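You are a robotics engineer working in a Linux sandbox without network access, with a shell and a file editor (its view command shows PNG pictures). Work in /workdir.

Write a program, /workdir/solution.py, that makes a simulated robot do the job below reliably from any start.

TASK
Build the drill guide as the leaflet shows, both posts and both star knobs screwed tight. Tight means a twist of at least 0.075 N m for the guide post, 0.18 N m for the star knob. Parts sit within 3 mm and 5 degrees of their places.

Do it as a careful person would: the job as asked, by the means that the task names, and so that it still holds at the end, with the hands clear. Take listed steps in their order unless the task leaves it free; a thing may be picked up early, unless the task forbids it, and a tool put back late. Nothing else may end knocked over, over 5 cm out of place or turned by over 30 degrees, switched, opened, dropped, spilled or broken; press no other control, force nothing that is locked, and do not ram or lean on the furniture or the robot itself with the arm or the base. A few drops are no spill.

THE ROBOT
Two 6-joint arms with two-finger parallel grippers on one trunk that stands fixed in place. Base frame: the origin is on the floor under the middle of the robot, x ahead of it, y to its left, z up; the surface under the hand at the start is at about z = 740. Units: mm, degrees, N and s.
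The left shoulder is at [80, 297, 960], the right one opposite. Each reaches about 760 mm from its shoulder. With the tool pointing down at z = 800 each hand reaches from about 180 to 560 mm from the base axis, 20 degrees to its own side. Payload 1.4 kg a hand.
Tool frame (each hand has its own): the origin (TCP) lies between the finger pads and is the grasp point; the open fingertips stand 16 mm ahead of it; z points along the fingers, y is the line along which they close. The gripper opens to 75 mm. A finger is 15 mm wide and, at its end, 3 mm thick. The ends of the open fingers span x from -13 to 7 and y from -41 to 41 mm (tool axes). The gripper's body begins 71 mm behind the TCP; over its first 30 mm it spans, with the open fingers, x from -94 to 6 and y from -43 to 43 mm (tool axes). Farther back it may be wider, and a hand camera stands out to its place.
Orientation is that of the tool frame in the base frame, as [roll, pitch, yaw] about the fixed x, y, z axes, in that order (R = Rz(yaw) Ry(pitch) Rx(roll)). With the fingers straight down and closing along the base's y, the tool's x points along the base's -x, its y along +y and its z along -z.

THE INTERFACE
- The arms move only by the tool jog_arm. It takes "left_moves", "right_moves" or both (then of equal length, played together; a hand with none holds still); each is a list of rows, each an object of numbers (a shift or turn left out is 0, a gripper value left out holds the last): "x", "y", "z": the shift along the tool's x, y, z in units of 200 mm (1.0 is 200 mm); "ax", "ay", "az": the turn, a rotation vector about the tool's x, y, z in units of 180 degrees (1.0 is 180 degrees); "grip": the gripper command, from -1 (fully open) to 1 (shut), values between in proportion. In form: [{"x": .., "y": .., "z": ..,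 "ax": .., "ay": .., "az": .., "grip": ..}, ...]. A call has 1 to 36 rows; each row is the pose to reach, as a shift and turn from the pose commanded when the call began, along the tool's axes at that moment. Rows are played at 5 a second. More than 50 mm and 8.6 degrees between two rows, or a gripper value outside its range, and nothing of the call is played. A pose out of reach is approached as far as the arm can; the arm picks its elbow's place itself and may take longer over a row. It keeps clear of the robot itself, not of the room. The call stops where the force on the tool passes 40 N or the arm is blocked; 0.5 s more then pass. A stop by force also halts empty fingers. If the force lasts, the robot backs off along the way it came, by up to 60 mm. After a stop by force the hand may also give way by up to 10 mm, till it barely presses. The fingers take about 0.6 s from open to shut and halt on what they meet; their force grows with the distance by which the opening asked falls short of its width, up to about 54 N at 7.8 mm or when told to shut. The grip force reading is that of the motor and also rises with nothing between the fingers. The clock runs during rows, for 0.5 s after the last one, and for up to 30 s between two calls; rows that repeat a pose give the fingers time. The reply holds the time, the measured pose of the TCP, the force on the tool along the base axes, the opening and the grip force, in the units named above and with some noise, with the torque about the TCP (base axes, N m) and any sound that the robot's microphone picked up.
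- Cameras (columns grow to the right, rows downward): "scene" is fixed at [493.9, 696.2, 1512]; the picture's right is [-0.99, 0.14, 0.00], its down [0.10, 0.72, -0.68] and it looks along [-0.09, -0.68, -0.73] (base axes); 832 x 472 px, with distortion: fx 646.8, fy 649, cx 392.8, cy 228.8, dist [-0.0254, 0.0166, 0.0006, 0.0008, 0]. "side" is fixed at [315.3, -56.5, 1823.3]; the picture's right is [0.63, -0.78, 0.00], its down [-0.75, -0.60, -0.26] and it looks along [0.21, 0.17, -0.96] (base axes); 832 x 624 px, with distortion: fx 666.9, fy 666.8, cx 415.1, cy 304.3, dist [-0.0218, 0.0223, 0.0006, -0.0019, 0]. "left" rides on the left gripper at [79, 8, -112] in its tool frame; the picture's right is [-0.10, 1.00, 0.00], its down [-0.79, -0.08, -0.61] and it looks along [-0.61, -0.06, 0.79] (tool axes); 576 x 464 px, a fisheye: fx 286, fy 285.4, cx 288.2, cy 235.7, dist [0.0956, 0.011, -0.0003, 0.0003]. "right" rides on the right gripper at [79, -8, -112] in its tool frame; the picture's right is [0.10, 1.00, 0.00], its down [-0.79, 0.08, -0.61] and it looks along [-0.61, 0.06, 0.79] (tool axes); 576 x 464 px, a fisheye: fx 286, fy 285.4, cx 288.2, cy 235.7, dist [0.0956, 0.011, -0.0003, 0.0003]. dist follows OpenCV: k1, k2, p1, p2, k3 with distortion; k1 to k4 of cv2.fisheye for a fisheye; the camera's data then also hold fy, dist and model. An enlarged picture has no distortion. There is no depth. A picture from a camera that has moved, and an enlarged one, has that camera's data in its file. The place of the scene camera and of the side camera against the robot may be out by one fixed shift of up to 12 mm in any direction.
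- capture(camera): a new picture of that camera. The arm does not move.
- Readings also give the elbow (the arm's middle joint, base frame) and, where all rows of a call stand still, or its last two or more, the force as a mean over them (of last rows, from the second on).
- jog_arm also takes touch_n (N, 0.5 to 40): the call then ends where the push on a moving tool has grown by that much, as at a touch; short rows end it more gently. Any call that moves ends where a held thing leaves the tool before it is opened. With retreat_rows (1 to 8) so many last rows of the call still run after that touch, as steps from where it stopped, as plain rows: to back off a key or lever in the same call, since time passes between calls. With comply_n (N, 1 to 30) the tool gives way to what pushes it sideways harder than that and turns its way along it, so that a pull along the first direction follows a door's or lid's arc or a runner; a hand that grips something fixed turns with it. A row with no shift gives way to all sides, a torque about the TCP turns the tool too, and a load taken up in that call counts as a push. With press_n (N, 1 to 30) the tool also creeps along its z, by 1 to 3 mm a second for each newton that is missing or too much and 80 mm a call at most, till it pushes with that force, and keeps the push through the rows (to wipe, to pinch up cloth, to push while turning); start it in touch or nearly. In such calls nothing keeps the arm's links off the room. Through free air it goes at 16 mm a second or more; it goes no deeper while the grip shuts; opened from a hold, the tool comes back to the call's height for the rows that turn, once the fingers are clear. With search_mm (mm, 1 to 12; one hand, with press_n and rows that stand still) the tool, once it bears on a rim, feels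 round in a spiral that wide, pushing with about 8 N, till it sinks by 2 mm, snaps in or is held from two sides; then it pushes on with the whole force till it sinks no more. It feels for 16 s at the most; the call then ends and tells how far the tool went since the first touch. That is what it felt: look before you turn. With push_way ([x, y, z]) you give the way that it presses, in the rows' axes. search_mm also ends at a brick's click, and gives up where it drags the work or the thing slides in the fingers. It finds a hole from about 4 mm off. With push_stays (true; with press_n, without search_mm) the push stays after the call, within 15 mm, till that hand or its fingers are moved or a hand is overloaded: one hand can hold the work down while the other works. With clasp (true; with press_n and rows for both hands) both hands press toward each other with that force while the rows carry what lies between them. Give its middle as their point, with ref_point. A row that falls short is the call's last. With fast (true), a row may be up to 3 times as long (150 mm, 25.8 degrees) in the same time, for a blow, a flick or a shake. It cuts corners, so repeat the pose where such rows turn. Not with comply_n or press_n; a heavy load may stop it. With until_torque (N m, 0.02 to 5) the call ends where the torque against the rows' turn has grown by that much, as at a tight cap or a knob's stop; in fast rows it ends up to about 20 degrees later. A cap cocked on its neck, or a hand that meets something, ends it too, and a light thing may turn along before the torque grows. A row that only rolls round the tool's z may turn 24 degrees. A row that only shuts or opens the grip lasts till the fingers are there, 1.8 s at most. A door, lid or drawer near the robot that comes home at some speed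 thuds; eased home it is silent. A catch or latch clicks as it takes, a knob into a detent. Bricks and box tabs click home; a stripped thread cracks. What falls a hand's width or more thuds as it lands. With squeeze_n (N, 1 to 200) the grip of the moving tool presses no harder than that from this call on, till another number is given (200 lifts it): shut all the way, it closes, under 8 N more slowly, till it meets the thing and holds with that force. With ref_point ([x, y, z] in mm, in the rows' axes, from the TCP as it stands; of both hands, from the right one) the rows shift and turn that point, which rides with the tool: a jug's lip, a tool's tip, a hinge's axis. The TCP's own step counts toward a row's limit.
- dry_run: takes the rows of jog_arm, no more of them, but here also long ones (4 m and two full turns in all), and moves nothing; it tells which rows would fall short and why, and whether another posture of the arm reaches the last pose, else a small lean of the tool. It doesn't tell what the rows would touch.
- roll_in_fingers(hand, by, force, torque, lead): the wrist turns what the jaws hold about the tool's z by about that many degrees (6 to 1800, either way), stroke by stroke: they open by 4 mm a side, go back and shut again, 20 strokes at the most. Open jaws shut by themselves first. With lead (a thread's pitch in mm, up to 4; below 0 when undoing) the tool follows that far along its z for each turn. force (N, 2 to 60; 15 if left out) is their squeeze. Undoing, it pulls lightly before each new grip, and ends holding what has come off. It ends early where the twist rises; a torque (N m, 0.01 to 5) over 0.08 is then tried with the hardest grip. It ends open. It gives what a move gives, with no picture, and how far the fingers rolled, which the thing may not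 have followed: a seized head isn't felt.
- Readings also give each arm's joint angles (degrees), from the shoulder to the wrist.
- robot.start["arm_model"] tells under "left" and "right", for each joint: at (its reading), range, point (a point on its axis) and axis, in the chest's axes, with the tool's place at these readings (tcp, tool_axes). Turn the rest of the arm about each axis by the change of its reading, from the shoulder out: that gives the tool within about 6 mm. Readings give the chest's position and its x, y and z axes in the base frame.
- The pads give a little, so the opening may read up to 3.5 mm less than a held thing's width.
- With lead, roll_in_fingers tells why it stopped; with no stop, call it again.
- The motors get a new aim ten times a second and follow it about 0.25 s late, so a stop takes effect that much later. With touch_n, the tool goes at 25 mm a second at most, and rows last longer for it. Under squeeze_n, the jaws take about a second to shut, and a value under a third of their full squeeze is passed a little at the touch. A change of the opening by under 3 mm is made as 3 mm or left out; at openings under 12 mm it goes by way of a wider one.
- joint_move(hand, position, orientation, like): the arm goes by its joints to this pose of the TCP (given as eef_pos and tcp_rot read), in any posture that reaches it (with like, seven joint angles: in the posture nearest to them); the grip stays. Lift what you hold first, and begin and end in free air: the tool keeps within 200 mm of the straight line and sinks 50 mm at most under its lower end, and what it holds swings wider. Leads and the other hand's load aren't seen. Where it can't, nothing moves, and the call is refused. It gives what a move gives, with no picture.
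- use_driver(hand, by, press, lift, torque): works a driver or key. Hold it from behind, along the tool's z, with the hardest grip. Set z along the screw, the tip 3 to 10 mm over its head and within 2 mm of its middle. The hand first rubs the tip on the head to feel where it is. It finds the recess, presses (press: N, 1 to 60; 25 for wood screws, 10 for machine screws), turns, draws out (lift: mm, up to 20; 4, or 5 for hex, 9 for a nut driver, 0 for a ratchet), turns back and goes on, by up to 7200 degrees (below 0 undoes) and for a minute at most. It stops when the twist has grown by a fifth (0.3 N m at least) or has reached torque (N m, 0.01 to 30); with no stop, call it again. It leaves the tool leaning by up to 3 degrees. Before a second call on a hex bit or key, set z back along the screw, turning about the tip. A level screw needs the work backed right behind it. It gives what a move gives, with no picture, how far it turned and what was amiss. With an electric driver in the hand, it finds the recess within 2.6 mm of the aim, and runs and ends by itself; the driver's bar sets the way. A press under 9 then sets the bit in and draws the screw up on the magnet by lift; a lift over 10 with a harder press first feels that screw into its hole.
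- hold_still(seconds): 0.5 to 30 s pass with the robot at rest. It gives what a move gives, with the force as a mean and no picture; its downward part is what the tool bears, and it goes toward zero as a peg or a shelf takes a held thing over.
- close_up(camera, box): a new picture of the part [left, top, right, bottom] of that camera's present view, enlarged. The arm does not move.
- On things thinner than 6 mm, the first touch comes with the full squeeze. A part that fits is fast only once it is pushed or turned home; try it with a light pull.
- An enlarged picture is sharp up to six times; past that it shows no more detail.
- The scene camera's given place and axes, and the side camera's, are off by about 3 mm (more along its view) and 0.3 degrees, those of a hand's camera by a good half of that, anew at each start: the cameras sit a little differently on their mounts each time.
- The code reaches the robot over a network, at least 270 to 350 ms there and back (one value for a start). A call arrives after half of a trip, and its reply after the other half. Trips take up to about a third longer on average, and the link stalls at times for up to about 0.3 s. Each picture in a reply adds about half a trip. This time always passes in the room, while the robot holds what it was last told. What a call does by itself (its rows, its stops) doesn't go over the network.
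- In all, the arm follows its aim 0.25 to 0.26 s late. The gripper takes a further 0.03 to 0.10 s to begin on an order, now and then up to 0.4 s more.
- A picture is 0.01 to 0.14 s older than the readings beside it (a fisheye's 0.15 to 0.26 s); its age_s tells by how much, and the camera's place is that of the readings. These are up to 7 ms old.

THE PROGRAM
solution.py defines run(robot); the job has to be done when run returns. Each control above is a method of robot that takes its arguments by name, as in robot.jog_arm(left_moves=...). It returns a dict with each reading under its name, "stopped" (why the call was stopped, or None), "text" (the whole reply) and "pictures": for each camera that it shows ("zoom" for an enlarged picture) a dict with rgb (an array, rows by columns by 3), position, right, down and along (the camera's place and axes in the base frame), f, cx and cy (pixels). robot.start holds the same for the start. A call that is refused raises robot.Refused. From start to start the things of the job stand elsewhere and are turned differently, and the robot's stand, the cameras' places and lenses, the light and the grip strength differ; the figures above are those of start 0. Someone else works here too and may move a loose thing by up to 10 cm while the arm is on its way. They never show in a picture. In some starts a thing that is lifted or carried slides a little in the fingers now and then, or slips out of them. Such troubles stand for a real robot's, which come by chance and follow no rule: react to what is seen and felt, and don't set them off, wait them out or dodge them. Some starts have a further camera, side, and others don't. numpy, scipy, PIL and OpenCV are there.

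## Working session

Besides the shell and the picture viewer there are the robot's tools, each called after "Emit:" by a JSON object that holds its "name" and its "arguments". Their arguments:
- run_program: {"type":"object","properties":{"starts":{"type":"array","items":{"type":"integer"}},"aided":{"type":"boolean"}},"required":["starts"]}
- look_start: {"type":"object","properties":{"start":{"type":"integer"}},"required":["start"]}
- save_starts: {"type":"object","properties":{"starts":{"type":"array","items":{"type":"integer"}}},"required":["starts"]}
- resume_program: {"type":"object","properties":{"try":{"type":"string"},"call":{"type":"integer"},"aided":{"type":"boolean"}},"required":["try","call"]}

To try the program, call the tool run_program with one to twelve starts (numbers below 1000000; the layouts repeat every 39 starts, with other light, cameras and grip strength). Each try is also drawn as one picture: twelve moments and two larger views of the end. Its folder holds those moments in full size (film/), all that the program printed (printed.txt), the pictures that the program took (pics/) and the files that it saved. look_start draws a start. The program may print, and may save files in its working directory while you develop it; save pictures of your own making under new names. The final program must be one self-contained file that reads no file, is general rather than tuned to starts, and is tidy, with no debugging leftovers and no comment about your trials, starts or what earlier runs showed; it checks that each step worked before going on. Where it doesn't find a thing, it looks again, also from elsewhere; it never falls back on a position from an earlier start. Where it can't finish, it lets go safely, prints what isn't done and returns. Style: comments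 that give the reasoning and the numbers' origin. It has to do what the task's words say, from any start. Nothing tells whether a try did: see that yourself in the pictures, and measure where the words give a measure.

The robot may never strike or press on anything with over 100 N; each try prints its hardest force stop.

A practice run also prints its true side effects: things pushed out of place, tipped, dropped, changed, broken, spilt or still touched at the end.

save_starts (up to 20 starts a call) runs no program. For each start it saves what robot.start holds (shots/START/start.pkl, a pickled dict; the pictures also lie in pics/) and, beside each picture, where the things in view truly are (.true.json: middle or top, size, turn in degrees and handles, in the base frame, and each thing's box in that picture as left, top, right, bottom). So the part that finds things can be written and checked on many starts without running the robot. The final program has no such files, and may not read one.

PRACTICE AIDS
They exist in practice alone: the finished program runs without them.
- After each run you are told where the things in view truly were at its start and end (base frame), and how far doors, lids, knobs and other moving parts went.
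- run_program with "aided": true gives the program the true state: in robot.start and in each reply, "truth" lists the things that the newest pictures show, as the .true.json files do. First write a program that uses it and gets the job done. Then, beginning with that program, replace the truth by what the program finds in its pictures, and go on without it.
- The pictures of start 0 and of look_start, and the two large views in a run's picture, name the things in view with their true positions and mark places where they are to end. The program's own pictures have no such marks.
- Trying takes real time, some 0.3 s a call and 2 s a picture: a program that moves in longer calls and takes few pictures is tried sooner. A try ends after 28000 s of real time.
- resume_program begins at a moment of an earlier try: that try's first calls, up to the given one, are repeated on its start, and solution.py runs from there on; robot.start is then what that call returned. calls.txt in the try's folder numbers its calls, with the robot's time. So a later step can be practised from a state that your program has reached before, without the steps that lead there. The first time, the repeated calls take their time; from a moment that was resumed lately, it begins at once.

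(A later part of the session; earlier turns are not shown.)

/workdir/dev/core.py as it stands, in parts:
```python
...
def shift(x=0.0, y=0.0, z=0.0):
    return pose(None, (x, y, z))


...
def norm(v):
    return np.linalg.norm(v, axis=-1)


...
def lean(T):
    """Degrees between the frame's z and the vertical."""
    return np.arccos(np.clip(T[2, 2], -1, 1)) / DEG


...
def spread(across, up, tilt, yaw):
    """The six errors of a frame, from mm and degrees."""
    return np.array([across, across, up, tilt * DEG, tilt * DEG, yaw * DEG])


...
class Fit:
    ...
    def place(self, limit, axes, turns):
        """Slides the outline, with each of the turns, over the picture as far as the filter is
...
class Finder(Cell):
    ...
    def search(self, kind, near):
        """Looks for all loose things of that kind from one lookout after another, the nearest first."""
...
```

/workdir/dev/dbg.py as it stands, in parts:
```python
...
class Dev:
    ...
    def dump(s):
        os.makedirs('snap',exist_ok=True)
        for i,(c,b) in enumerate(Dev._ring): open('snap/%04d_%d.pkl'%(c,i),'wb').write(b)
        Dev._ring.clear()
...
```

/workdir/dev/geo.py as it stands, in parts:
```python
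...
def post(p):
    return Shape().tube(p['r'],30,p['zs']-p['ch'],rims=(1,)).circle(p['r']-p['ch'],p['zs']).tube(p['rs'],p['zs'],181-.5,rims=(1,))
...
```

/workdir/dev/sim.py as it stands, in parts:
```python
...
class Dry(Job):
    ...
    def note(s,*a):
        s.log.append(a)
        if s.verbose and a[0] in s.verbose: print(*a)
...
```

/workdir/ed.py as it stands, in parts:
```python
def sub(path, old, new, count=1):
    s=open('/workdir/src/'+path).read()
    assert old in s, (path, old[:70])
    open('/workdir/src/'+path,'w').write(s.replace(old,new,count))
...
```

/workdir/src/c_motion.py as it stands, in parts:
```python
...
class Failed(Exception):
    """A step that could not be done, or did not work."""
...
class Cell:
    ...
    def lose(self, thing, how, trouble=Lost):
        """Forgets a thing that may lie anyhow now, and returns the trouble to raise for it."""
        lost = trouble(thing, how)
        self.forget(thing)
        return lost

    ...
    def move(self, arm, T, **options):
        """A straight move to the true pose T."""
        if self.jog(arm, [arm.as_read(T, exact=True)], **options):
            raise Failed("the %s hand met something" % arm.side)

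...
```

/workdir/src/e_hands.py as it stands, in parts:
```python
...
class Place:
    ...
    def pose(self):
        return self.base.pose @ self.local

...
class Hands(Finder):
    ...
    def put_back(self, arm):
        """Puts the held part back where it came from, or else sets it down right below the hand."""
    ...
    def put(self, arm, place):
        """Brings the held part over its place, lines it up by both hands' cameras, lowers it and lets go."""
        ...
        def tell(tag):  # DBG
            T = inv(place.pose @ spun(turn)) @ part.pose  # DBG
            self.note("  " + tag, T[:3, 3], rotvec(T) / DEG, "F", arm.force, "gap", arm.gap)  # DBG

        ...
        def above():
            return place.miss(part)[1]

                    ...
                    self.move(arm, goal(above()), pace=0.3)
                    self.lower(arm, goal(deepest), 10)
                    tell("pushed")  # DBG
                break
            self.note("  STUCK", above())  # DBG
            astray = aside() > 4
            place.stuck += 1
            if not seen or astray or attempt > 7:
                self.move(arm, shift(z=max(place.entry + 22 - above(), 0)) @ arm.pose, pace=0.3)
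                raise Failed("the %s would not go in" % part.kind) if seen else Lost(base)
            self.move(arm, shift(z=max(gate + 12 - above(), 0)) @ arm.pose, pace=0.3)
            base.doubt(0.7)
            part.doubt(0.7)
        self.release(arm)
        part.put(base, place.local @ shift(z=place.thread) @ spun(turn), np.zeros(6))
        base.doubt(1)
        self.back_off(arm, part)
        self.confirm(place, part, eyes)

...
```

```bash
cd /workdir; grep -n "def lose" -A14 src/d_finding.py; grep -n "def search" -A48 src/d_finding.py; cat dev/x13.py; cat dev/plans.json | head -c 1500
```

```text
470:    def search(self, kind, near):
471-        """Looks for all loose things of that kind from one lookout after another, the nearest first."""
472-        def distance(lookout):
473-            """With some chance in it, so that a search that is repeated gets other views."""
474-            return norm(apply(lookout[1], (-100, 0, 260))[:2] - near[:2]) + self.random.uniform(0, 80)
475-
476-        # A fallen part that was missed may fit the same wrong pose again, so it is sought afresh.
477-        for thing in self.loose(kind):
478-            if lean(thing.pose) > 12 and not thing.proof:
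479-                self.forget(thing)
480-        sure = [thing for thing in self.loose(kind) if thing.proof > SURE]
481-        for i, (arm, T) in enumerate(sorted(self.lookouts(), key=distance)):
482-            if self.go_looking(arm, T):
483-                self.scan(arm, Fallen(kind, near, 250 + 50 * i))
484-            if self.all_found(kind):
485-                break
486-        if all(thing.proof < SURE / 2 for thing in self.loose(kind)):
487-            raise Failed("the %s is nowhere to be seen" % kind)
488-        for thing in self.loose(kind):
489-            if thing.proof < SURE / 2:
490-                self.forget(thing)
491-            elif thing.lies and kind == "post":
492-                self.look_across(thing)
493-            elif kind == "post" and thing.root.kind == "rack" and thing not in sure:
494-                self.check_lean(thing)
"""Chosen steps of the job; practises recovery by opening the hand on the way."""
from dbg import *
import traceback,resource,json
class J(Dev,Job):
    drop=False; cut=None; lifts=[]; lifts_rest=[]
    def call(s,name,**kw):
        if s.lifts and name=='jog_arm' and any(a.held for a in s.arms): s.cut=s.lifts.pop(0); s.lifts_rest,s.lifts=s.lifts,[]
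        if s.cut is not None and name=='jog_arm':
            key=[k for k in kw if k.endswith('_moves')][0]; rows=kw[key]; k=min(s.cut,len(rows)-2); s.cut=None
            arm=s.arms[key[0]=='r']; rows=[dict(r,grip=-1.0 if i>=k else 1.0) for i,r in enumerate(rows[:k+3])]
            super().call(name,**{key:rows+rows[-1:]*6}); arm.aim=arm.read
            part=arm.held; lost=Slipped(part,'was dropped'); arm.held=None; s.forget(part)
            s.note('INJECT drop',part.kind,lost.near,k,len(kw[key])); raise lost
        return super().call(name,**kw)
    def put(s,arm,place):
        if s.drop: s.drop=False; s.cut=int(s.rng.integers(*s.cfg.get('rows',(2,8))))
        super().put(arm,place)
    pushed=False
    def grasp(s,arm,part,grip,way):
        if s.steps and s.cfg.get('nudge') and part.lies and not s.pushed: s.pushed=True; s.tell(part); s.nudge(part)
        s.lifts,s.lifts_rest=s.lifts or s.lifts_rest,[]
        if s.cfg.get('only_upright') and (lean(part.pose)>10 or not part.parent): s.lifts=[]
        super().grasp(arm,part,grip,way)
    def screw(s,place,*a):
        if place.kind in s.cfg['screw']: super().screw(place,*a)
    def build(s):
        n=os.path.basename(os.getcwd()).split('start')[1]
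        s.cfg=json.load(open('/workdir/dev/plans.json'))[n]; s.rng=np.random.default_rng(int(n)+s.cfg.get('seed',0))
        s.persist(s.survey,tries=2); s.persist(s.draw_base_near,tries=5); s.steps=s.leaflet(s.of_kind('base')[0])
        for i in s.cfg['steps']:
            place=s.steps[i]; s.note('=====',place.kind); s.drop=i in s.cfg['drop']; s.lifts=[]; s.lifts_rest=list(s.cfg.get('lift',{}).get(str(i),[])); s.pushed=False
            try: s.persist(s.build_in,place,tries=s.cfg.get('tries',6)+len(s.lifts_rest))
            except Failed as e:
                s.note('GAVE UP',e); s.clear_away()
                if place.kind in s.cfg['screw'] or place.kind in ('yoke',): return
                if not s.loose(place.kind): continue
                for t in s.loose(place.kind)[:1]: t.fitted=True
def run(robot):
    s=J(robot); s.truth=robot.start.get('truth',{}); t0=time.time()
    try:
        try: s.build()
        except Failed as e: s.note('GAVE UP',e)
        s.clear_away()
    except Exception: s.note('CRASH',traceback.format_exc())
    s.note('END',sum(p.done for p in s.steps),'real %.0f cpu %.0f rss %d'%(time.time()-t0,time.process_time(),resource.getrusage(0).ru_maxrss/1000))
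{"120": {"steps": [0, 1, 2, 3], "drop": [], "screw": [], "tries": 4, "lift": {"1": [4, 4], "2": [4, 4, 4, 4, 4], "3": [4, 4, 4, 4, 4]}, "only_upright": true}, "121": {"steps": [0, 1, 2, 3], "drop": [], "screw": [], "tries": 4, "lift": {"1": [4, 4], "2": [4, 4, 4, 4, 4], "3": [4, 4, 4, 4, 4]}, "only_upright": true}, "122": {"steps": [0, 1, 2, 3], "drop": [], "screw": [], "tries": 4, "lift": {"1": [4, 4], "2": [4, 4, 4, 4, 4], "3": [4, 4, 4, 4, 4]}, "only_upright": true}, "123": {"steps": [0, 1, 2, 3], "drop": [], "screw": [], "tries": 4, "lift": {"1": [4, 4], "2": [4, 4, 4, 4, 4], "3": [4, 4, 4, 4, 4]}, "only_upright": true}, "124": {"steps": [0, 1, 2, 3], "drop": [], "screw": [], "tries": 4, "lift": {"1": [4, 4], "2": [4, 4, 4, 4, 4], "3": [4, 4, 4, 4, 4]}, "only_upright": true}, "125": {"steps": [0, 1, 2, 3], "drop": [], "screw": [], "tries": 4, "lift": {"1": [4, 4], "2": [4, 4, 4, 4, 4], "3": [4, 4, 4, 4, 4]}, "only_upright": true}, "126": {"steps": [0, 1, 2, 3], "drop": [], "screw": [], "tries": 4, "lift": {"1": [4, 4], "2": [4, 4, 4, 4, 4], "3": [4, 4, 4, 4, 4]}, "only_upright": true}, "127": {"steps": [0, 1, 2, 3], "drop": [], "screw": [], "tries": 4, "lift": {"1": [4, 4], "2": [4, 4, 4, 4, 4], "3": [4, 4, 4, 4, 4]}, "only_upright": true}, "128": {"steps": [0, 1, 2, 3], "drop": [], "screw": [], "tries": 4, "lift": {"1": [4, 4], "2": [4, 4, 4, 4, 4], "3": [4, 4, 4, 4, 4]}, "only_upright": true}, "129": {"steps": [0, 1, 2, 3], "drop": [], "screw": [], "tries": 4, "lift": {
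```

```bash
cd /workdir; cp -r src src_v11; grep -n "def lose" -A8 src/c_motion.py; cat > /tmp/e1.py <<'EOF'
from ed import *
sub('e_hands.py','''                self.move(arm, shift(z=max(place.entry + 22 - above(), 0)) @ arm.pose, pace=0.3)
                raise Failed(''','''                self.move(arm, shift(z=max(place.entry + 22 - above(), 0)) @ arm.pose, pace=0.3)
                if part.kind == "post" and lean(arm.source) > 45 and place.stuck > 2:
                    self.put_back(arm)      # it was found lying, and its ends look much alike
                    raise self.lose(part, "may have been taken by the wrong end")
                raise Failed(''')
EOF
PYTHONPATH=. python3 /tmp/e1.py; ./build.sh; python3 final.py /tmp/sol.py
python3 - <<'EOF'
import json
s=open('/workdir/dev/x13.py').read()
if 'flipped' not in s:
    s=s.replace("    def screw(s,place,*a):","""    flipped=False
    def look_across(s,post):
        super().look_across(post)
        if s.cfg.get('flip') and not s.flipped:
            s.flipped=True; post.put(None,shift(*(8*post.pose[:3,2]))@post.end_for_end,spread(2,3,1.5,1)); s.note('INJECT flip'); s.tell(post)
    def screw(s,place,*a):""")
    open('/workdir/dev/x13.py','w').write(s)
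json.dump({str(n):dict(steps=[2],drop=[2],screw=[],tries=10,rows=(6,12),flip=True) for n in range(130,136)},open('/workdir/dev/plans.json','w'))
EOF
cp stub.py solution.py; cat stub.py
```

```text
109:    def lose(self, thing, how, trouble=Lost):
110-        """Forgets a thing that may lie anyhow now, and returns the trouble to raise for it."""
111-        lost = trouble(thing, how)
112-        self.forget(thing)
113-        return lost
114-
115-    # Moving ----------------------------------------------------------------------------------
116-
117-    def jog(self, arm, aims, gap=None, pace=1.0, rest=1, free=True, **options):
2649 lines; longest 120 over120: 0
import sys; sys.path.insert(0,'/workdir/dev')
from x13 import run
```

Emit:
{"name": "run_program", "arguments": {"starts": [130,131,132,133,134,135], "aided": true}}

```text
start 130: the program ran to its end; ended at 241 s after 139 calls; force stops 0; side effects: none; picture: runs/043_start130/film.png
truly, at the start (base frame, mm): drill guide base middle [408.0, -42.0, 753.0], turned -83.0 degrees; centre insert middle [440.0, 120.0, 752.0], turned -77.0 degrees; drill bush middle [591.0, 106.0, 770.0], turned -109.0 degrees; spring seat middle [374.0, 80.0, 747.0], turned -81.0 degrees; return spring middle [512.0, 80.0, 767.0], turned -78.0 degrees; spring seat middle [482.0, 308.0, 747.0], turned -81.0 degrees; return spring middle [395.0, 236.0, 767.0], turned -55.0 degrees; chuck carriage middle [577.0, -185.0, 806.0], turned -102.0 degrees; top yoke middle [429.0, -236.0, 748.0], turned -70.0 degrees; guide post middle [632.0, 224.0, 836.0], turned -19.0 degrees; star knob middle [550.0, -391.0, 750.0], turned 29.0 degrees; guide post middle [611.0, 163.0, 836.0], turned -19.0 degrees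; star knob middle [416.0, -401.0, 750.0], turned -14.0 degrees; carriage rest middle [577.0, -185.0, 776.0], turned -102.0 degrees
truly, at the end (base frame, mm): drill guide base middle [411.0, -43.0, 753.0], turned -81.0 degrees; centre insert middle [440.0, 120.0, 752.0], turned -77.0 degrees; drill bush middle [591.0, 106.0, 770.0], turned -109.0 degrees; spring seat middle [374.0, 80.0, 747.0], turned -81.0 degrees; return spring middle [512.0, 80.0, 767.0], turned -78.0 degrees; spring seat middle [482.0, 308.0, 747.0], turned -81.0 degrees; return spring middle [395.0, 236.0, 767.0], turned -55.0 degrees; chuck carriage middle [577.0, -185.0, 806.0], turned -102.0 degrees; top yoke middle [429.0, -238.0, 748.0], turned -71.0 degrees; guide post middle [420.0, -102.0, 847.0], turned -98.0 degrees; star knob middle [550.0, -391.0, 750.0], turned 29.0 degrees; guide post middle [611.0, 163.0, 836.0], turned -19.0 degrees; star knob middle [416.0, -401.0, 750.0], turned -14.0 degrees; carriage rest middle [577.0, -185.0, 776.0], turned -102.0 degrees
Trying again: the post is not in its place
Trying again: the post did not come between the fingers

start 131: the program ran to its end; ended at 226 s after 133 calls; force stops 0; side effects: none; picture: runs/043_start131/film.png
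truly, at the start (base frame, mm): drill guide base middle [463.0, -41.0, 753.0], turned -61.0 degrees; centre insert middle [498.0, 106.0, 752.0], turned -78.0 degrees; drill bush middle [593.0, 135.0, 770.0], turned -115.0 degrees; spring seat middle [393.0, 125.0, 747.0], turned -103.0 degrees; return spring middle [345.0, 203.0, 767.0], turned -66.0 degrees; spring seat middle [430.0, 195.0, 747.0], turned -94.0 degrees; return spring middle [433.0, 259.0, 767.0], turned -63.0 degrees; chuck carriage middle [642.0, -207.0, 806.0], turned -63.0 degrees; top yoke middle [408.0, -255.0, 748.0], turned -93.0 degrees; guide post middle [646.0, 248.0, 836.0], turned -25.0 degrees; star knob middle [541.0, -257.0, 750.0], turned -35.0 degrees; guide post middle [618.0, 189.0, 836.0], turned -25.0 degrees; star knob middle [628.0, -326.0, 750.0], turned -19.0 degrees
truly, at the end (base frame, mm): drill guide base middle [366.0, -20.0, 753.0], turned -89.0 degrees; centre insert middle [498.0, 106.0, 752.0], turned -78.0 degrees; drill bush middle [593.0, 135.0, 770.0], turned -115.0 degrees; spring seat middle [393.0, 125.0, 747.0], turned -103.0 degrees; return spring middle [345.0, 203.0, 767.0], turned -66.0 degrees; spring seat middle [430.0, 195.0, 747.0], turned -94.0 degrees; return spring middle [433.0, 259.0, 767.0], turned -63.0 degrees; chuck carriage middle [642.0, -207.0, 806.0], turned -63.0 degrees; top yoke middle [408.0, -255.0, 748.0], turned -93.0 degrees; guide post middle [367.0, -80.0, 847.0], turned 153.0 degrees; star knob middle [541.0, -257.0, 750.0], turned -35.0 degrees; guide post middle [618.0, 189.0, 836.0], turned -25.0 degrees; star knob middle [628.0, -326.0, 750.0], turned -19.0 degrees
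Trying again: the post was dropped
Trying again: the post did not come between the fingers

start 132: the program ran to its end; ended at 602 s after 390 calls; force stops 0; side effects: none; picture: runs/043_start132/film.png
truly, at the start (base frame, mm): drill guide base middle [413.0, -14.0, 753.0], turned -62.0 degrees; centre insert middle [470.0, 136.0, 752.0], turned -92.0 degrees; drill bush middle [591.0, 130.0, 770.0], turned -86.0 degrees; spring seat middle [435.0, 232.0, 747.0], turned -100.0 degrees; return spring middle [318.0, 186.0, 767.0], turned -79.0 degrees; spring seat middle [504.0, 259.0, 747.0], turned -91.0 degrees; return spring middle [302.0, 268.0, 767.0], turned -119.0 degrees; chuck carriage middle [608.0, -161.0, 806.0], turned -76.0 degrees; top yoke middle [430.0, -225.0, 748.0], turned -105.0 degrees; guide post middle [582.0, 254.0, 836.0], turned 4.0 degrees; star knob middle [402.0, -364.0, 750.0], turned 37.0 degrees; guide post middle [586.0, 190.0, 836.0], turned 4.0 degrees; star knob middle [514.0, -409.0, 750.0], turned 36.0 degrees; post rack middle [587.0, 190.0, 757.0], turned -86.0 degrees
truly, at the end (base frame, mm): drill guide base middle [359.0, 1.0, 753.0], turned -90.0 degrees; centre insert middle [470.0, 136.0, 752.0], turned -92.0 degrees; drill bush middle [591.0, 130.0, 770.0], turned -86.0 degrees; spring seat middle [435.0, 232.0, 747.0], turned -100.0 degrees; return spring middle [318.0, 186.0, 767.0], turned -79.0 degrees; spring seat middle [504.0, 259.0, 747.0], turned -91.0 degrees; return spring middle [302.0, 268.0, 767.0], turned -119.0 degrees; chuck carriage middle [608.0, -161.0, 806.0], turned -76.0 degrees; top yoke middle [430.0, -225.0, 748.0], turned -105.0 degrees; guide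 post middle [361.0, -87.0, 834.0], turned 2.0 degrees; star knob middle [402.0, -364.0, 750.0], turned 37.0 degrees; guide post middle [586.0, 190.0, 836.0], turned 4.0 degrees; star knob middle [514.0, -409.0, 750.0], turned 36.0 degrees; post rack middle [586.0, 190.0, 757.0], turned -86.0 degrees; carriage rest middle [608.0, -161.0, 776.0], turned -76.0 degrees
Trying again: the post is not in its place
Trying again: the post is no longer where it was
Trying again: things have moved round the post
Trying again: the post did not come between the fingers
Trying again: things have moved round the post
Trying again: things have moved round the post
Trying again: the left hand met something
Trying again: the post would not go in
Trying again: the post had to be set down anyhow

start 133: the program ran to its end; ended at 643 s after 318 calls; force stops 0; side effects: none; picture: runs/043_start133/film.png
truly, at the start (base frame, mm): drill guide base middle [437.0, 32.0, 753.0], turned -74.0 degrees; centre insert middle [350.0, 188.0, 752.0], turned -105.0 degrees; drill bush middle [584.0, 129.0, 770.0], turned -108.0 degrees; spring seat middle [461.0, 262.0, 747.0], turned -95.0 degrees; return spring middle [453.0, 201.0, 767.0], turned -111.0 degrees; spring seat middle [419.0, 355.0, 747.0], turned -64.0 degrees; return spring middle [404.0, 187.0, 767.0], turned -117.0 degrees; chuck carriage middle [607.0, -180.0, 806.0], turned -113.0 degrees; top yoke middle [438.0, -186.0, 748.0], turned -106.0 degrees; guide post middle [623.0, 247.0, 836.0], turned -18.0 degrees; star knob middle [385.0, -317.0, 750.0], turned -31.0 degrees; guide post middle [602.0, 186.0, 836.0], turned -18.0 degrees; star knob middle [452.0, -349.0, 750.0], turned -21.0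 degrees; post rack middle [602.0, 186.0, 757.0], turned -108.0 degrees; carriage rest middle [607.0, -180.0, 776.0], turned -113.0 degrees
truly, at the end (base frame, mm): drill guide base middle [363.0, 0.0, 753.0], turned -90.0 degrees; centre insert middle [350.0, 188.0, 752.0], turned -105.0 degrees; drill bush middle [584.0, 129.0, 770.0], turned -108.0 degrees; spring seat middle [461.0, 262.0, 747.0], turned -95.0 degrees; return spring middle [453.0, 201.0, 767.0], turned -111.0 degrees; spring seat middle [419.0, 355.0, 747.0], turned -64.0 degrees; return spring middle [404.0, 187.0, 767.0], turned -117.0 degrees; chuck carriage middle [607.0, -180.0, 806.0], turned -113.0 degrees; top yoke middle [438.0, -186.0, 748.0], turned -106.0 degrees; guide post middle [396.0, -26.0, 756.0], turned -67.0 degrees; star knob middle [385.0, -317.0, 750.0], turned -31.0 degrees; guide post middle [362.0, -60.0, 847.0], turned -50.0 degrees; star knob middle [452.0, -349.0, 750.0], turned -21.0 degrees; post rack middle [602.0, 186.0, 757.0], turned -108.0 degrees; carriage rest middle [607.0, -180.0, 776.0], turned -113.0 degrees
Trying again: the post is not in its place
Trying again: the post can't be brought to its place from where it seems to be
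Trying again: the post can't be brought to its place from where it seems to be
Trying again: the post can't be brought to its place from where it seems to be
Trying again: the post can't be brought to its place from where it seems to be
Trying again: the post can't be brought to its place from where it seems to be
Trying again: the post can't be brought to its place from where it seems to be
Trying again: the post is no longer where it was
Trying again: the post had to be pushed to a freer place

start 134: the program ran to its end; ended at 444 s after 267 calls; force stops 0; side effects: none; picture: runs/043_start134/film.png
truly, at the start (base frame, mm): drill guide base middle [413.0, -12.0, 753.0], turned -99.0 degrees; centre insert middle [556.0, 14.0, 752.0], turned -74.0 degrees; drill bush middle [667.0, 129.0, 770.0], turned -83.0 degrees; spring seat middle [449.0, 220.0, 747.0], turned -106.0 degrees; return spring middle [544.0, 133.0, 767.0], turned -74.0 degrees; spring seat middle [556.0, 183.0, 747.0], turned -57.0 degrees; return spring middle [317.0, 238.0, 767.0], turned -107.0 degrees; chuck carriage middle [559.0, -245.0, 806.0], turned -90.0 degrees; top yoke middle [433.0, -201.0, 748.0], turned -71.0 degrees; guide post middle [652.0, 253.0, 836.0], turned 7.0 degrees; star knob middle [313.0, -355.0, 750.0], turned 3.0 degrees; guide post middle [660.0, 189.0, 836.0], turned 7.0 degrees; star knob middle [444.0, -400.0, 750.0], turned 18.0 degrees; carriage rest middle [559.0, -245.0, 776.0], turned -90.0 degrees
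truly, at the end (base frame, mm): drill guide base middle [340.0, -14.0, 753.0], turned -94.0 degrees; centre insert middle [556.0, 14.0, 752.0], turned -74.0 degrees; drill bush middle [666.0, 129.0, 770.0], turned -83.0 degrees; spring seat middle [449.0, 220.0, 747.0], turned -106.0 degrees; return spring middle [544.0, 133.0, 767.0], turned -74.0 degrees; spring seat middle [556.0, 183.0, 747.0], turned -57.0 degrees; return spring middle [317.0, 238.0, 767.0], turned -107.0 degrees; chuck carriage middle [559.0, -245.0, 806.0], turned -90.0 degrees; top yoke middle [433.0, -202.0, 748.0], turned -71.0 degrees; guide post middle [336.0, -74.0, 847.0], turned -7.0 degrees; star knob middle [313.0, -355.0, 750.0], turned 3.0 degrees; guide post middle [660.0, 189.0, 836.0], turned 7.0 degrees; star knob middle [444.0, -400.0, 750.0], turned 18.0 degrees; carriage rest middle [559.0, -245.0, 776.0], turned -90.0 degrees
Trying again: the post is not in its place
Trying again: the post would not go in
Trying again: the post would not go in
Trying again: the post may have been taken by the wrong end
Trying again: the post is no longer where it was
Trying again: things have moved round the post

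start 135: the program ran to its end; ended at 288 s after 186 calls; force stops 0; side effects: none; picture: runs/043_start135/film.png
truly, at the start (base frame, mm): drill guide base middle [437.0, -29.0, 753.0], turned -72.0 degrees; centre insert middle [388.0, 121.0, 752.0], turned -80.0 degrees; drill bush middle [619.0, 59.0, 770.0], turned -73.0 degrees; spring seat middle [501.0, 173.0, 747.0], turned -91.0 degrees; return spring middle [398.0, 214.0, 767.0], turned -96.0 degrees; spring seat middle [518.0, 285.0, 747.0], turned -75.0 degrees; return spring middle [439.0, 211.0, 767.0], turned -61.0 degrees; chuck carriage middle [577.0, -248.0, 806.0], turned -110.0 degrees; top yoke middle [420.0, -258.0, 748.0], turned -97.0 degrees; guide post middle [583.0, 178.0, 836.0], turned 17.0 degrees; star knob middle [342.0, -371.0, 750.0], turned -1.0 degrees; guide post middle [602.0, 116.0, 836.0], turned 17.0 degrees; star knob middle [397.0, -408.0, 750.0], turned -16.0 degrees; carriage rest middle [577.0, -248.0, 776.0], turned -110.0 degrees; post rack middle [602.0, 116.0, 757.0], turned -73.0 degrees
truly, at the end (base frame, mm): drill guide base middle [358.0, -23.0, 753.0], turned -90.0 degrees; centre insert middle [388.0, 121.0, 752.0], turned -80.0 degrees; drill bush middle [619.0, 59.0, 770.0], turned -73.0 degrees; spring seat middle [501.0, 173.0, 747.0], turned -91.0 degrees; return spring middle [398.0, 214.0, 767.0], turned -96.0 degrees; spring seat middle [518.0, 285.0, 747.0], turned -75.0 degrees; return spring middle [439.0, 211.0, 767.0], turned -61.0 degrees; chuck carriage middle [577.0, -248.0, 806.0], turned -110.0 degrees; top yoke middle [420.0, -258.0, 748.0], turned -97.0 degrees; guide post middle [288.0, -71.0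, 754.0], turned -118.0 degrees; star knob middle [342.0, -371.0, 750.0], turned -1.0 degrees; guide post middle [358.0, -83.0, 847.0], turned -20.0 degrees; star knob middle [397.0, -408.0, 750.0], turned -16.0 degrees; carriage rest middle [577.0, -248.0, 776.0], turned -110.0 degrees
Trying again: the post is not in its place
```

```bash
cd /workdir; for s in 132 134 133; do echo "== $s"; grep -v " fit " runs/043_start$s/log.txt | grep -E "INJECT|STUCK|FAILED|GAVE|CRASH|believed|plan |relay|released|ends|nudge|STOP" | cut -c1-150 | awk '!/STUCK/ || n++<4' | head -48; done
```

```text
== 132
  4     3    base believed [416.64 -13.17 753.  ] foot 740.0 lean 0.0 true [413. -14. 753.] [740. 766.] 0 -62.0
  6     3    yoke believed [ 432.34 -224.69  748.01] foot 740.0 lean 0.0 true [ 430. -225.  748.] [740. 756.] 0 -105.0
  7     3    insert believed [474.82 137.69 752.01] foot 740.0 lean 0.0 true [470. 136. 752.] [740. 764.] 0 -92.0
  8     3    seat believed [440.19 234.01 747.  ] foot 740.0 lean 0.0 true [435. 232. 747.] [740. 754.] 0 -100.0
  9     3    seat believed [509.69 260.89 747.  ] foot 740.0 lean 0.0 true [504. 259. 747.] [740. 754.] 0 -91.0
 10     3    rack believed [594.48 187.2  757.01] foot 740.0 lean 0.0 true [587. 190. 757.] [740. 774.] 0 -86.0
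 10     3    post believed [595.29 188.31 836.54] foot 746.1 lean 0.8 true [586. 190. 836.] [746. 927.] 0 4.0
 10     3    post believed [591.7  253.46 836.54] foot 746.1 lean 1.0 true [582. 254. 836.] [746. 927.] 0 4.0
 10     3    bush believed [598.12 127.06 770.05] foot 754.1 lean 0.0 true [591. 130. 770.] [754. 786.] 0 -86.0
 11     3    knob believed [ 402.54 -364.23  749.92] foot 740.0 lean 0.0 true [ 402. -364.  750.] [740. 760.] 0 37.0
 12     3    knob believed [ 514.59 -409.63  749.91] foot 740.0 lean 0.0 true [ 514. -409.  750.] [740. 760.] 0 36.0
 13     3    spring believed [323.7  187.41 767.49] foot 740.0 lean 0.0 true [318. 186. 767.] [740. 795.] 0 -79.0
 20    18    spring believed [305.95 269.16 767.5 ] foot 740.0 lean 0.0 true [302. 268. 767.] [740. 795.] 0 -119.0
 36    41    carriage believed [ 611.38 -160.09  806.02] foot 754.0 lean 0.0 true [ 608. -161.  806.] [754. 858.] 0 -76.0
 36    41 relay base right -1.09 (-50, 10, None, 0) to [360.  -0. 740.] 0
 51    64    base believed [413.92 -14.32 753.06] foot 740.1 lean 0.0 true [413. -14. 753.] [740. 766.] 0 -62.0
 54    68    base believed [409.67 -16.45 794.83] foot 781.8 lean 1.2 true [408. -17. 793.] [779. 808.] 2 -62.0
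 61    82    base believed [360.12   0.34 753.  ] foot 740.0 lean 0.0 true [358.   1. 753.] [740. 766.] 0 -90.0
 61    82 plan post left -2.08 (80, 20, None, 0)
 69    95    post believed [585.51 254.5  837.15] foot 746.6 lean 0.1 true [582. 254. 836.] [746. 927.] 0 4.0
 72   100    post believed [584.41 255.05 883.55] foot 793.1 lean 1.0 true [580. 255. 883.] [792. 973.] 0 4.0
 73   105 INJECT drop post [361.78 -62.19 877.01] 11 13
 76   110 released [0] [0.  4.8 0. ] [349, -128] z737 t95 y-4
 79   119 released [0] [0.  4.8 0. ] [349, -128] z737 t95 y-4
 82   128 released [0] [0.  4.8 0. ] [349, -128] z737 t95 y-4
 82   128 FAILED the post is not in its place
 87   137    post believed [ 352.04 -130.15  746.08] foot 748.4 lean 91.5 true [ 349. -128.  751.] [737. 766.] 95 -4.0
 90   149   ends [ 0.8  -2.    1.05] [ 0.52 -2.   -1.04]
 90   149    post believed [ 349.75 -132.36  750.74] foot 757.7 lean 94.4 true [ 349. -128.  751.] [737. 766.] 95 -4.0
 90   149 INJECT flip
 90   149    post believed [ 344.93 -138.72  750.12] foot 743.1 lean 85.6 true [ 349. -128.  751.] [737. 766.] 95 -4.0
 90   149 plan post left -23.58 (270, -36, 90, 0)
100   173 FAILED the post is no longer where it was
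110   184    post believed [ 367.3  -109.86  746.74] foot 743.2 lean 87.8 true [ 349. -128.  751.] [737. 766.] 95 -4.0
113   196   ends [  0.75 -30.    -1.03] [  0.59 -27.     1.01]
113   196    post believed [ 348.74 -130.24  751.28] foot 759.0 lean 94.9 true [ 349. -128.  751.] [737. 766.] 95 -4.0
113   196 plan post right -24.38 (270, -42, 90, 0)
119   205    post believed [ 368.52 -103.15  761.9 ] foot 767.6 lean 93.6 true [ 349. -128.  751.] [737. 766.] 95 -4.0
120   205 FAILED things have moved round the post
120   205 plan post left -32.13 (90, -42, 90, 0)
120   205 relay post right -1.9 (270, 90, 30, 0) to [ 270.99 -389.95  746.  ] 90
128   227    post believed [ 362.55 -109.16  762.54] foot 768.2 lean 93.6 true [ 349. -128.  751.] [737. 766.] 95 -4.0
131   232 FAILED the post did not come between the fingers
135   235    post believed [ 347.56 -128.89  753.33] foot 759.6 lean 94.0 true [ 349. -128.  751.] [737. 766.] 95 -4.0
137   243   ends [0.79 1.   1.01] [ 0.55  7.   -0.92]
137   243    post believed [ 347.97 -129.02  751.53] foot 759.6 lean 95.1 true [ 349. -128.  751.] [737. 766.] 95 -4.0
137   243 plan post right -29.65 (90, -42, 90, 0)
142   252    post believed [ 358.87 -115.76  762.35] foot 766.2 lean 92.4 true [ 349. -128.  751.] [737. 766.] 95 -4.0
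== 134
  4     2    base believed [415.78 -11.9  753.  ] foot 740.0 lean 0.0 true [413. -12. 753.] [740. 766.] 0 -99.0
  5     2    carriage believed [ 553.76 -257.79  805.97] foot 754.0 lean 0.0 true [ 559. -245.  806.] [754. 858.] 0 -90.0
  6     2    yoke believed [ 430.2  -206.67  747.98] foot 740.0 lean 0.0 true [ 433. -201.  748.] [740. 756.] 0 -71.0
  7     2    insert believed [566.52  -0.6  751.99] foot 740.0 lean 0.0 true [556.  14. 752.] [740. 764.] 0 -74.0
  8     2    seat believed [473.38 213.24 747.  ] foot 740.0 lean 0.0 true [449. 220. 747.] [740. 754.] 0 -106.0
  9     2    seat believed [576.66 168.44 747.  ] foot 740.0 lean 0.0 true [556. 183. 747.] [740. 754.] 0 -57.0
 10     2    rack believed [684.27 165.87 756.99] foot 740.0 lean 0.0
 10     2    post believed [685.03 166.37 836.51] foot 746.0 lean 0.5 true [660. 189. 836.] [746. 927.] 0 7.0
 10     2    post believed [682.15 231.38 836.5 ] foot 746.0 lean 0.6 true [652. 253. 836.] [746. 927.] 0 7.0
 10     2    bush believed [687.13 105.67 770.04] foot 754.0 lean 0.0 true [667. 129. 770.] [754. 786.] 0 -83.0
 11     2    knob believed [ 301.91 -352.27  749.92] foot 740.0 lean 0.0 true [ 313. -355.  750.] [740. 760.] 0 3.0
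 12     2    knob believed [ 430.33 -404.76  749.91] foot 740.0 lean 0.0 true [ 444. -400.  750.] [740. 760.] 0 18.0
 13     2    spring believed [561.74 120.61 767.49] foot 740.0 lean 0.0 true [544. 133. 767.] [740. 795.] 0 -74.0
 14     2    spring believed [341.35 241.08 767.49] foot 740.0 lean 0.0 true [317. 238. 767.] [740. 795.] 0 -107.0
 22    23 relay base right -0.6 (-50, 10, None, 0) to [360.  -0. 740.] 0
 32    36    base believed [413.85 -11.33 753.03] foot 740.0 lean 0.0 true [413. -12. 753.] [740. 766.] 0 -99.0
 35    41    base believed [412.7  -11.35 793.08] foot 780.1 lean 0.9 true [411. -12. 791.] [777. 806.] 1 -98.0
 41    53    base believed [359.5    1.08 753.01] foot 740.0 lean 0.0 true [359.   1. 753.] [740. 766.] 0 -90.0
 41    53 plan post left -5.65 (90, 36, None, 0)
 52    69    post believed [653.3  253.11 836.77] foot 746.3 lean 0.1 true [652. 253. 836.] [746. 927.] 0 7.0
 55    74    post believed [649.36 252.68 880.72] foot 790.2 lean 1.3 true [648. 254. 879.] [789. 970.] 1 6.0
 56    79 INJECT drop post [362.69 -55.35 879.3 ] 10 14
 59    84 released [0] [0.  4.8 0. ] [425, -117] z738 t90 y-58
 62    93 released [0] [0.  4.8 0. ] [425, -117] z738 t90 y-58
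 65   102 released [0] [0.  4.8 0. ] [425, -117] z738 t90 y-58
 65   102 FAILED the post is not in its place
 69   106    post believed [ 425.26 -114.54  748.63] foot 747.3 lean 89.2 true [ 425. -117.  746.] [738. 754.] 90 -58.0
 72   118   ends [0.89 1.   1.05] [ 0.65  2.   -1.04]
 72   118    post believed [ 432.37 -115.98  745.99] foot 746.0 lean 90.0 true [ 425. -117.  746.] [738. 754.] 90 -58.0
 72   118 INJECT flip
 72   118    post believed [ 425.56 -120.18  745.99] foot 746.0 lean 90.0 true [ 425. -117.  746.] [738. 754.] 90 -58.0
 72   118 relay post right -1.15 (90, 96, 135, 0) to [ 248.24 -284.74  746.  ] 90
 80   135    post believed [ 425.98 -114.33  747.02] foot 746.2 lean 89.5 true [ 425. -117.  746.] [738. 754.] 90 -58.0
 83   139    post believed [ 426.59 -114.3   791.2 ] foot 789.0 lean 88.6 true [ 426. -116.  791.] [782. 799.] 90 -58.0
 92   155    post believed [ 280.06 -199.61  745.47] foot 744.1 lean 89.1 true [ 279. -201.  746.] [738. 754.] 90 -20.0
 92   155 plan post right -19.7 (90, 60, 90, 3)
 99   163    post believed [ 280.07 -197.2   744.62] foot 742.0 lean 88.3 true [ 279. -201.  746.] [738. 754.] 90 -20.0
102   168    post believed [ 285.78 -185.76  792.29] foot 781.3 lean 83.0 true [ 280. -199.  790.] [781. 799.] 90 -20.0
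122   196   STUCK 8.92
123   199 FAILED the post would not go in
142   221   STUCK 7.9
143   224 FAILED the post would not go in
168   251   STUCK -10.38
178   275    post believed [ 278.43 -199.95  743.93] foot 741.7 lean 88.6 true [ 272. -213.  746.] [738. 754.] 90 -20.0
178   275 FAILED the post may have been taken by the wrong end
183   280    post believed [ 274.51 -212.2   753.22] foot 757.2 lean 92.5 true [ 272. -213.  746.] [738. 754.] 90 -20.0
186   291   ends [ 0.88 -1.    1.  ] [ 0.63  0.   -1.  ]
186   291    post believed [ 275.08 -209.95  746.03] foot 746.0 lean 90.0 true [ 272. -213.  746.] [738. 754.] 90 -20.0
== 133
  4     2    base believed [432.32  37.06 753.  ] foot 740.0 lean 0.0 true [437.  32. 753.] [740. 766.] 0 -74.0
  6     2    yoke believed [ 437.99 -181.    748.01] foot 740.0 lean 0.0 true [ 438. -186.  748.] [740. 756.] 0 -106.0
  7     2    insert believed [338.74 190.96 752.  ] foot 740.0 lean 0.0 true [350. 188. 752.] [740. 764.] 0 -105.0
  8     2    seat believed [448.23 269.26 747.  ] foot 740.0 lean 0.0 true [461. 262. 747.] [740. 754.] 0 -95.0
  9     2    rack believed [594.81 193.13 756.99] foot 740.0 lean 0.0 true [602. 186. 757.] [740. 774.] 0 -108.0
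  9     2    post believed [595.58 194.27 836.48] foot 746.0 lean 0.8 true [602. 186. 836.] [746. 927.] 0 -18.0
  9     2    post believed [614.67 256.74 836.55] foot 746.1 lean 1.0 true [623. 247. 836.] [746. 927.] 0 -18.0
  9     2    bush believed [577.26 135.58 770.  ] foot 754.0 lean 0.0 true [584. 129. 770.] [754. 786.] 0 -108.0
 10     2    knob believed [ 386.77 -314.21  749.92] foot 740.0 lean 0.0 true [ 385. -317.  750.] [740. 760.] 0 -31.0
 11     2    knob believed [ 455.01 -343.58  749.91] foot 740.0 lean 0.0 true [ 452. -349.  750.] [740. 760.] 0 -21.0
 12     2    spring believed [393.78 190.69 767.49] foot 740.0 lean 0.0 true [404. 187. 767.] [740. 795.] 0 -117.0
 13     2    spring believed [443.46 207.2  767.49] foot 740.0 lean 0.0 true [453. 201. 767.] [740. 795.] 0 -111.0
 17    13    carriage believed [ 610.36 -179.59  806.01] foot 754.0 lean 0.0 true [ 607. -180.  806.] [754. 858.] 0 -113.0
 18    13    seat believed [418.81 356.24 747.  ] foot 740.0 lean 0.0 true [419. 355. 747.] [740. 754.] 0 -64.0
 22    20 relay base left -0.7 (210, 10, None, 0) to [360.  -0. 740.] 0
 30    31    base believed [435.67  31.61 753.05] foot 740.1 lean 0.0 true [437.  32. 753.] [740. 766.] 0 -74.0
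 33    36    base believed [433.74  33.1  795.28] foot 782.3 lean 0.4 true [435.  34. 794.] [780. 808.] 1 -74.0
 40    47    base believed [360.09  -0.66 753.01] foot 740.0 lean 0.0 true [363.   0. 753.] [740. 766.] 0 -90.0
 40    47 plan post left -3.04 (110, 28, None, 0)
 48    58    post believed [621.77 247.54 837.09] foot 746.6 lean 0.2 true [623. 247. 836.] [746. 927.] 0 -18.0
 53    66    post believed [620.65 248.38 884.39] foot 793.9 lean 0.6 true [618. 249. 884.] [793. 975.] 1 -9.0
 54    71 INJECT drop post [362.8  -59.35 879.72] 9 13
 57    75 released [0] [0.  4.8 0. ] [398, -34] z737 t77 y-53
 60    84 released [0] [0.  4.8 0. ] [398, -34] z737 t77 y-53
 63    93 released [0] [0.  4.8 0. ] [398, -34] z737 t77 y-53
 63    93 FAILED the post is not in its place
 75   106    post believed [ 826.48 -217.38  752.54] foot 749.1 lean 87.8 true [398. -34. 765.] [737. 792.] 77 -53.0
 81   117    post believed [720.65  61.29 749.46] foot 749.0 lean 89.7 true [602. 186. 836.] [746. 927.] 0 -18.0
 96   146   ends [  0.43 -28.     0.85] [ 0.41 -5.   -1.08]
 96   146    post believed [703.86 110.25 758.2 ] foot 757.7 lean 89.7 true [602. 186. 836.] [746. 927.] 0 -18.0
 96   146 INJECT flip
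 96   146    post believed [704.33 102.27 758.24] foot 758.7 lean 90.3 true [602. 186. 836.] [746. 927.] 0 -18.0
 96   146 FAILED the post can't be brought to its place from where it seems to be
101   165    post believed [725.65  58.37 750.38] foot 749.8 lean 89.6 true [602. 186. 836.] [746. 927.] 0 -18.0
107   189 FAILED the post can't be brought to its place from where it seems to be
111   202    post believed [725.8   56.59 750.63] foot 750.2 lean 89.7 true [602. 186. 836.] [746. 927.] 0 -18.0
114   215   ends [  0.43 -14.    -0.84] [ 0.41 -4.    0.95]
114   215    post believed [722.09 117.49 746.02] foot 746.0 lean 90.0 true [602. 186. 836.] [746. 927.] 0 -18.0
114   215 FAILED the post can't be brought to its place from where it seems to be
119   233    post believed [726.99  68.49 749.78] foot 749.4 lean 89.7 true [602. 186. 836.] [746. 927.] 0 -18.0
125   256 FAILED the post can't be brought to its place from where it seems to be
129   270    post believed [726.22  69.12 750.17] foot 749.9 lean 89.8 true [602. 186. 836.] [746. 927.] 0 -18.0
158   318   ends [ 0.38 20.   -1.21] [ 0.37 16.    1.17]
158   318    post believed [726.2   86.91 746.03] foot 746.1 lean 90.0 true [602. 186. 836.] [746. 927.] 0 -18.0
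158   318 FAILED the post can't be brought to its place from where it seems to be
164   331    post believed [721.15 135.43 751.55] foot 752.8 lean 90.8 true [602. 186. 836.] [746. 927.] 0 -18.0
174   364 FAILED the post can't be brought to its place from where it seems to be
180   382    post believed [412.91 -44.07 748.63] foot 749.0 lean 90.2 true [398. -34. 765.] [737. 792.] 77 -53.0
```

```bash
cd /workdir; python3 - <<'EOF'
import glob,re,numpy as np
rows=[]
for log in sorted(glob.glob('runs/0[34]*/log.txt')):
    if int(log[5:8])<33: continue
    L=[l for l in open(log) if ' fit ' not in l and 'TEXT' not in l]
    for i,l in enumerate(L):
        m=re.search(r'ends \[([^\]]*)\] \[([^\]]*)\]',l)
        if not m: continue
        a=np.array(m[1].split(),float); b=np.array(m[2].split(),float)
        for k in L[i+1:i+3]:
            n=re.search(r'post believed \[([^\]]*)\] foot \S+ lean (\S+) true \[([^\]]*)\] \[[^\]]*\] (\d+)',k)
            if n:
                e=np.linalg.norm(np.array(n[1].split(),float)-np.array(n[3].split(),float))
                rows.append((a[0],b[0],a[2],e,float(n[2]),int(n[4]),log[5:-8],l.split()[0])); break
rows.sort()
for r in rows:
    if r[0]<0.62 or r[3]>12: print('%.2f %.2f scale %.2f err %.0f lean %.0f/%d'%r[:6],*r[6:])
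print(len(rows))
EOF
```

```text
0.14 0.13 scale -1.11 err 958 lean 90/4 041_start115 295
0.14 0.14 scale 0.80 err 969 lean 90/4 041_start115 363
0.17 0.16 scale 0.93 err 971 lean 90/4 041_start115 395
0.18 0.16 scale 0.93 err 972 lean 90/4 041_start115 378
0.19 0.13 scale 1.03 err 973 lean 90/4 041_start115 416
0.19 0.16 scale 1.03 err 972 lean 90/4 041_start115 351
0.20 0.18 scale -1.09 err 985 lean 90/4 041_start115 316
0.20 0.19 scale 0.81 err 60 lean 99/90 042_start125 303
0.20 0.19 scale 1.21 err 985 lean 90/4 041_start115 334
0.34 0.32 scale 1.04 err 5 lean 90/90 042_start124 202
0.35 0.33 scale -1.07 err 50 lean 97/90 042_start121 232
0.37 0.35 scale 1.05 err 76 lean 90/90 042_start121 329
0.37 0.36 scale -1.08 err 53 lean 96/90 042_start121 244
0.38 0.37 scale -1.21 err 183 lean 90/0 043_start133 158
0.39 0.33 scale -0.80 err 25 lean 90/90 042_start124 304
0.39 0.37 scale 1.20 err 49 lean 96/90 042_start121 195
0.41 0.28 scale 1.01 err 3 lean 90/90 034_start46 125
0.42 0.41 scale 0.83 err 70 lean 90/90 042_start125 287
0.43 0.39 scale -1.23 err 289 lean 100/0 041_start118 338
0.43 0.41 scale -0.89 err 59 lean 90/90 041_start116 478
0.43 0.41 scale -0.84 err 165 lean 90/0 043_start133 114
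0.43 0.41 scale 0.85 err 149 lean 90/0 043_start133 96
0.44 0.34 scale -0.96 err 10 lean 102/104 041_start119 290
0.44 0.42 scale -1.13 err 282 lean 99/0 041_start118 278
0.45 0.26 scale -1.01 err 1 lean 90/90 034_start51 445
0.45 0.27 scale 1.03 err 2 lean 90/90 034_start53 201
0.45 0.34 scale 0.93 err 21 lean 89/90 042_start121 277
0.45 0.42 scale -1.09 err 258 lean 100/0 041_start118 244
0.45 0.45 scale 0.97 err 612 lean 81/28 041_start118 263
0.46 0.42 scale -0.93 err 13 lean 90/90 034_start41 287
0.46 0.45 scale 0.96 err 85 lean 90/90 042_start125 234
0.52 0.52 scale 1.17 err 310 lean 91/28 041_start118 236
0.55 0.46 scale 0.83 err 32 lean 90/90 042_start124 210
0.55 0.48 scale 0.80 err 271 lean 83/0 042_start123 587
0.55 0.54 scale 1.03 err 1 lean 90/90 034_start55 142
0.60 0.59 scale -1.05 err 1 lean 104/104 041_start119 362
0.61 0.41 scale 1.00 err 4 lean 91/90 034_start55 199
0.62 0.61 scale 1.01 err 38 lean 90/90 041_start116 485
0.63 0.55 scale 0.95 err 61 lean 90/90 041_start116 515
0.63 0.61 scale -0.97 err 51 lean 90/90 041_start116 531
0.64 0.59 scale 0.96 err 56 lean 90/90 041_start116 467
0.64 0.62 scale 1.23 err 23 lean 72/108 042_start123 176
0.64 0.63 scale -1.04 err 70 lean 90/90 041_start116 504
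0.65 0.53 scale 0.80 err 14 lean 90/90 042_start127 250
0.67 0.48 scale 0.87 err 19 lean 90/90 041_start113 222
0.67 0.59 scale -0.92 err 15 lean 90/90 042_start127 316
0.69 0.62 scale -0.93 err 19 lean 100/104 042_start129 307
0.70 0.62 scale -0.92 err 22 lean 100/104 042_start129 240
0.72 0.57 scale 0.81 err 13 lean 90/90 041_start113 247
0.74 0.56 scale -1.24 err 20 lean 90/90 041_start116 493
0.83 0.73 scale 0.88 err 19 lean 90/90 038_start81 239
0.84 0.76 scale -1.09 err 29 lean 104/108 042_start120 352
0.86 0.85 scale -1.11 err 13 lean 90/90 034_start43 182
137
```

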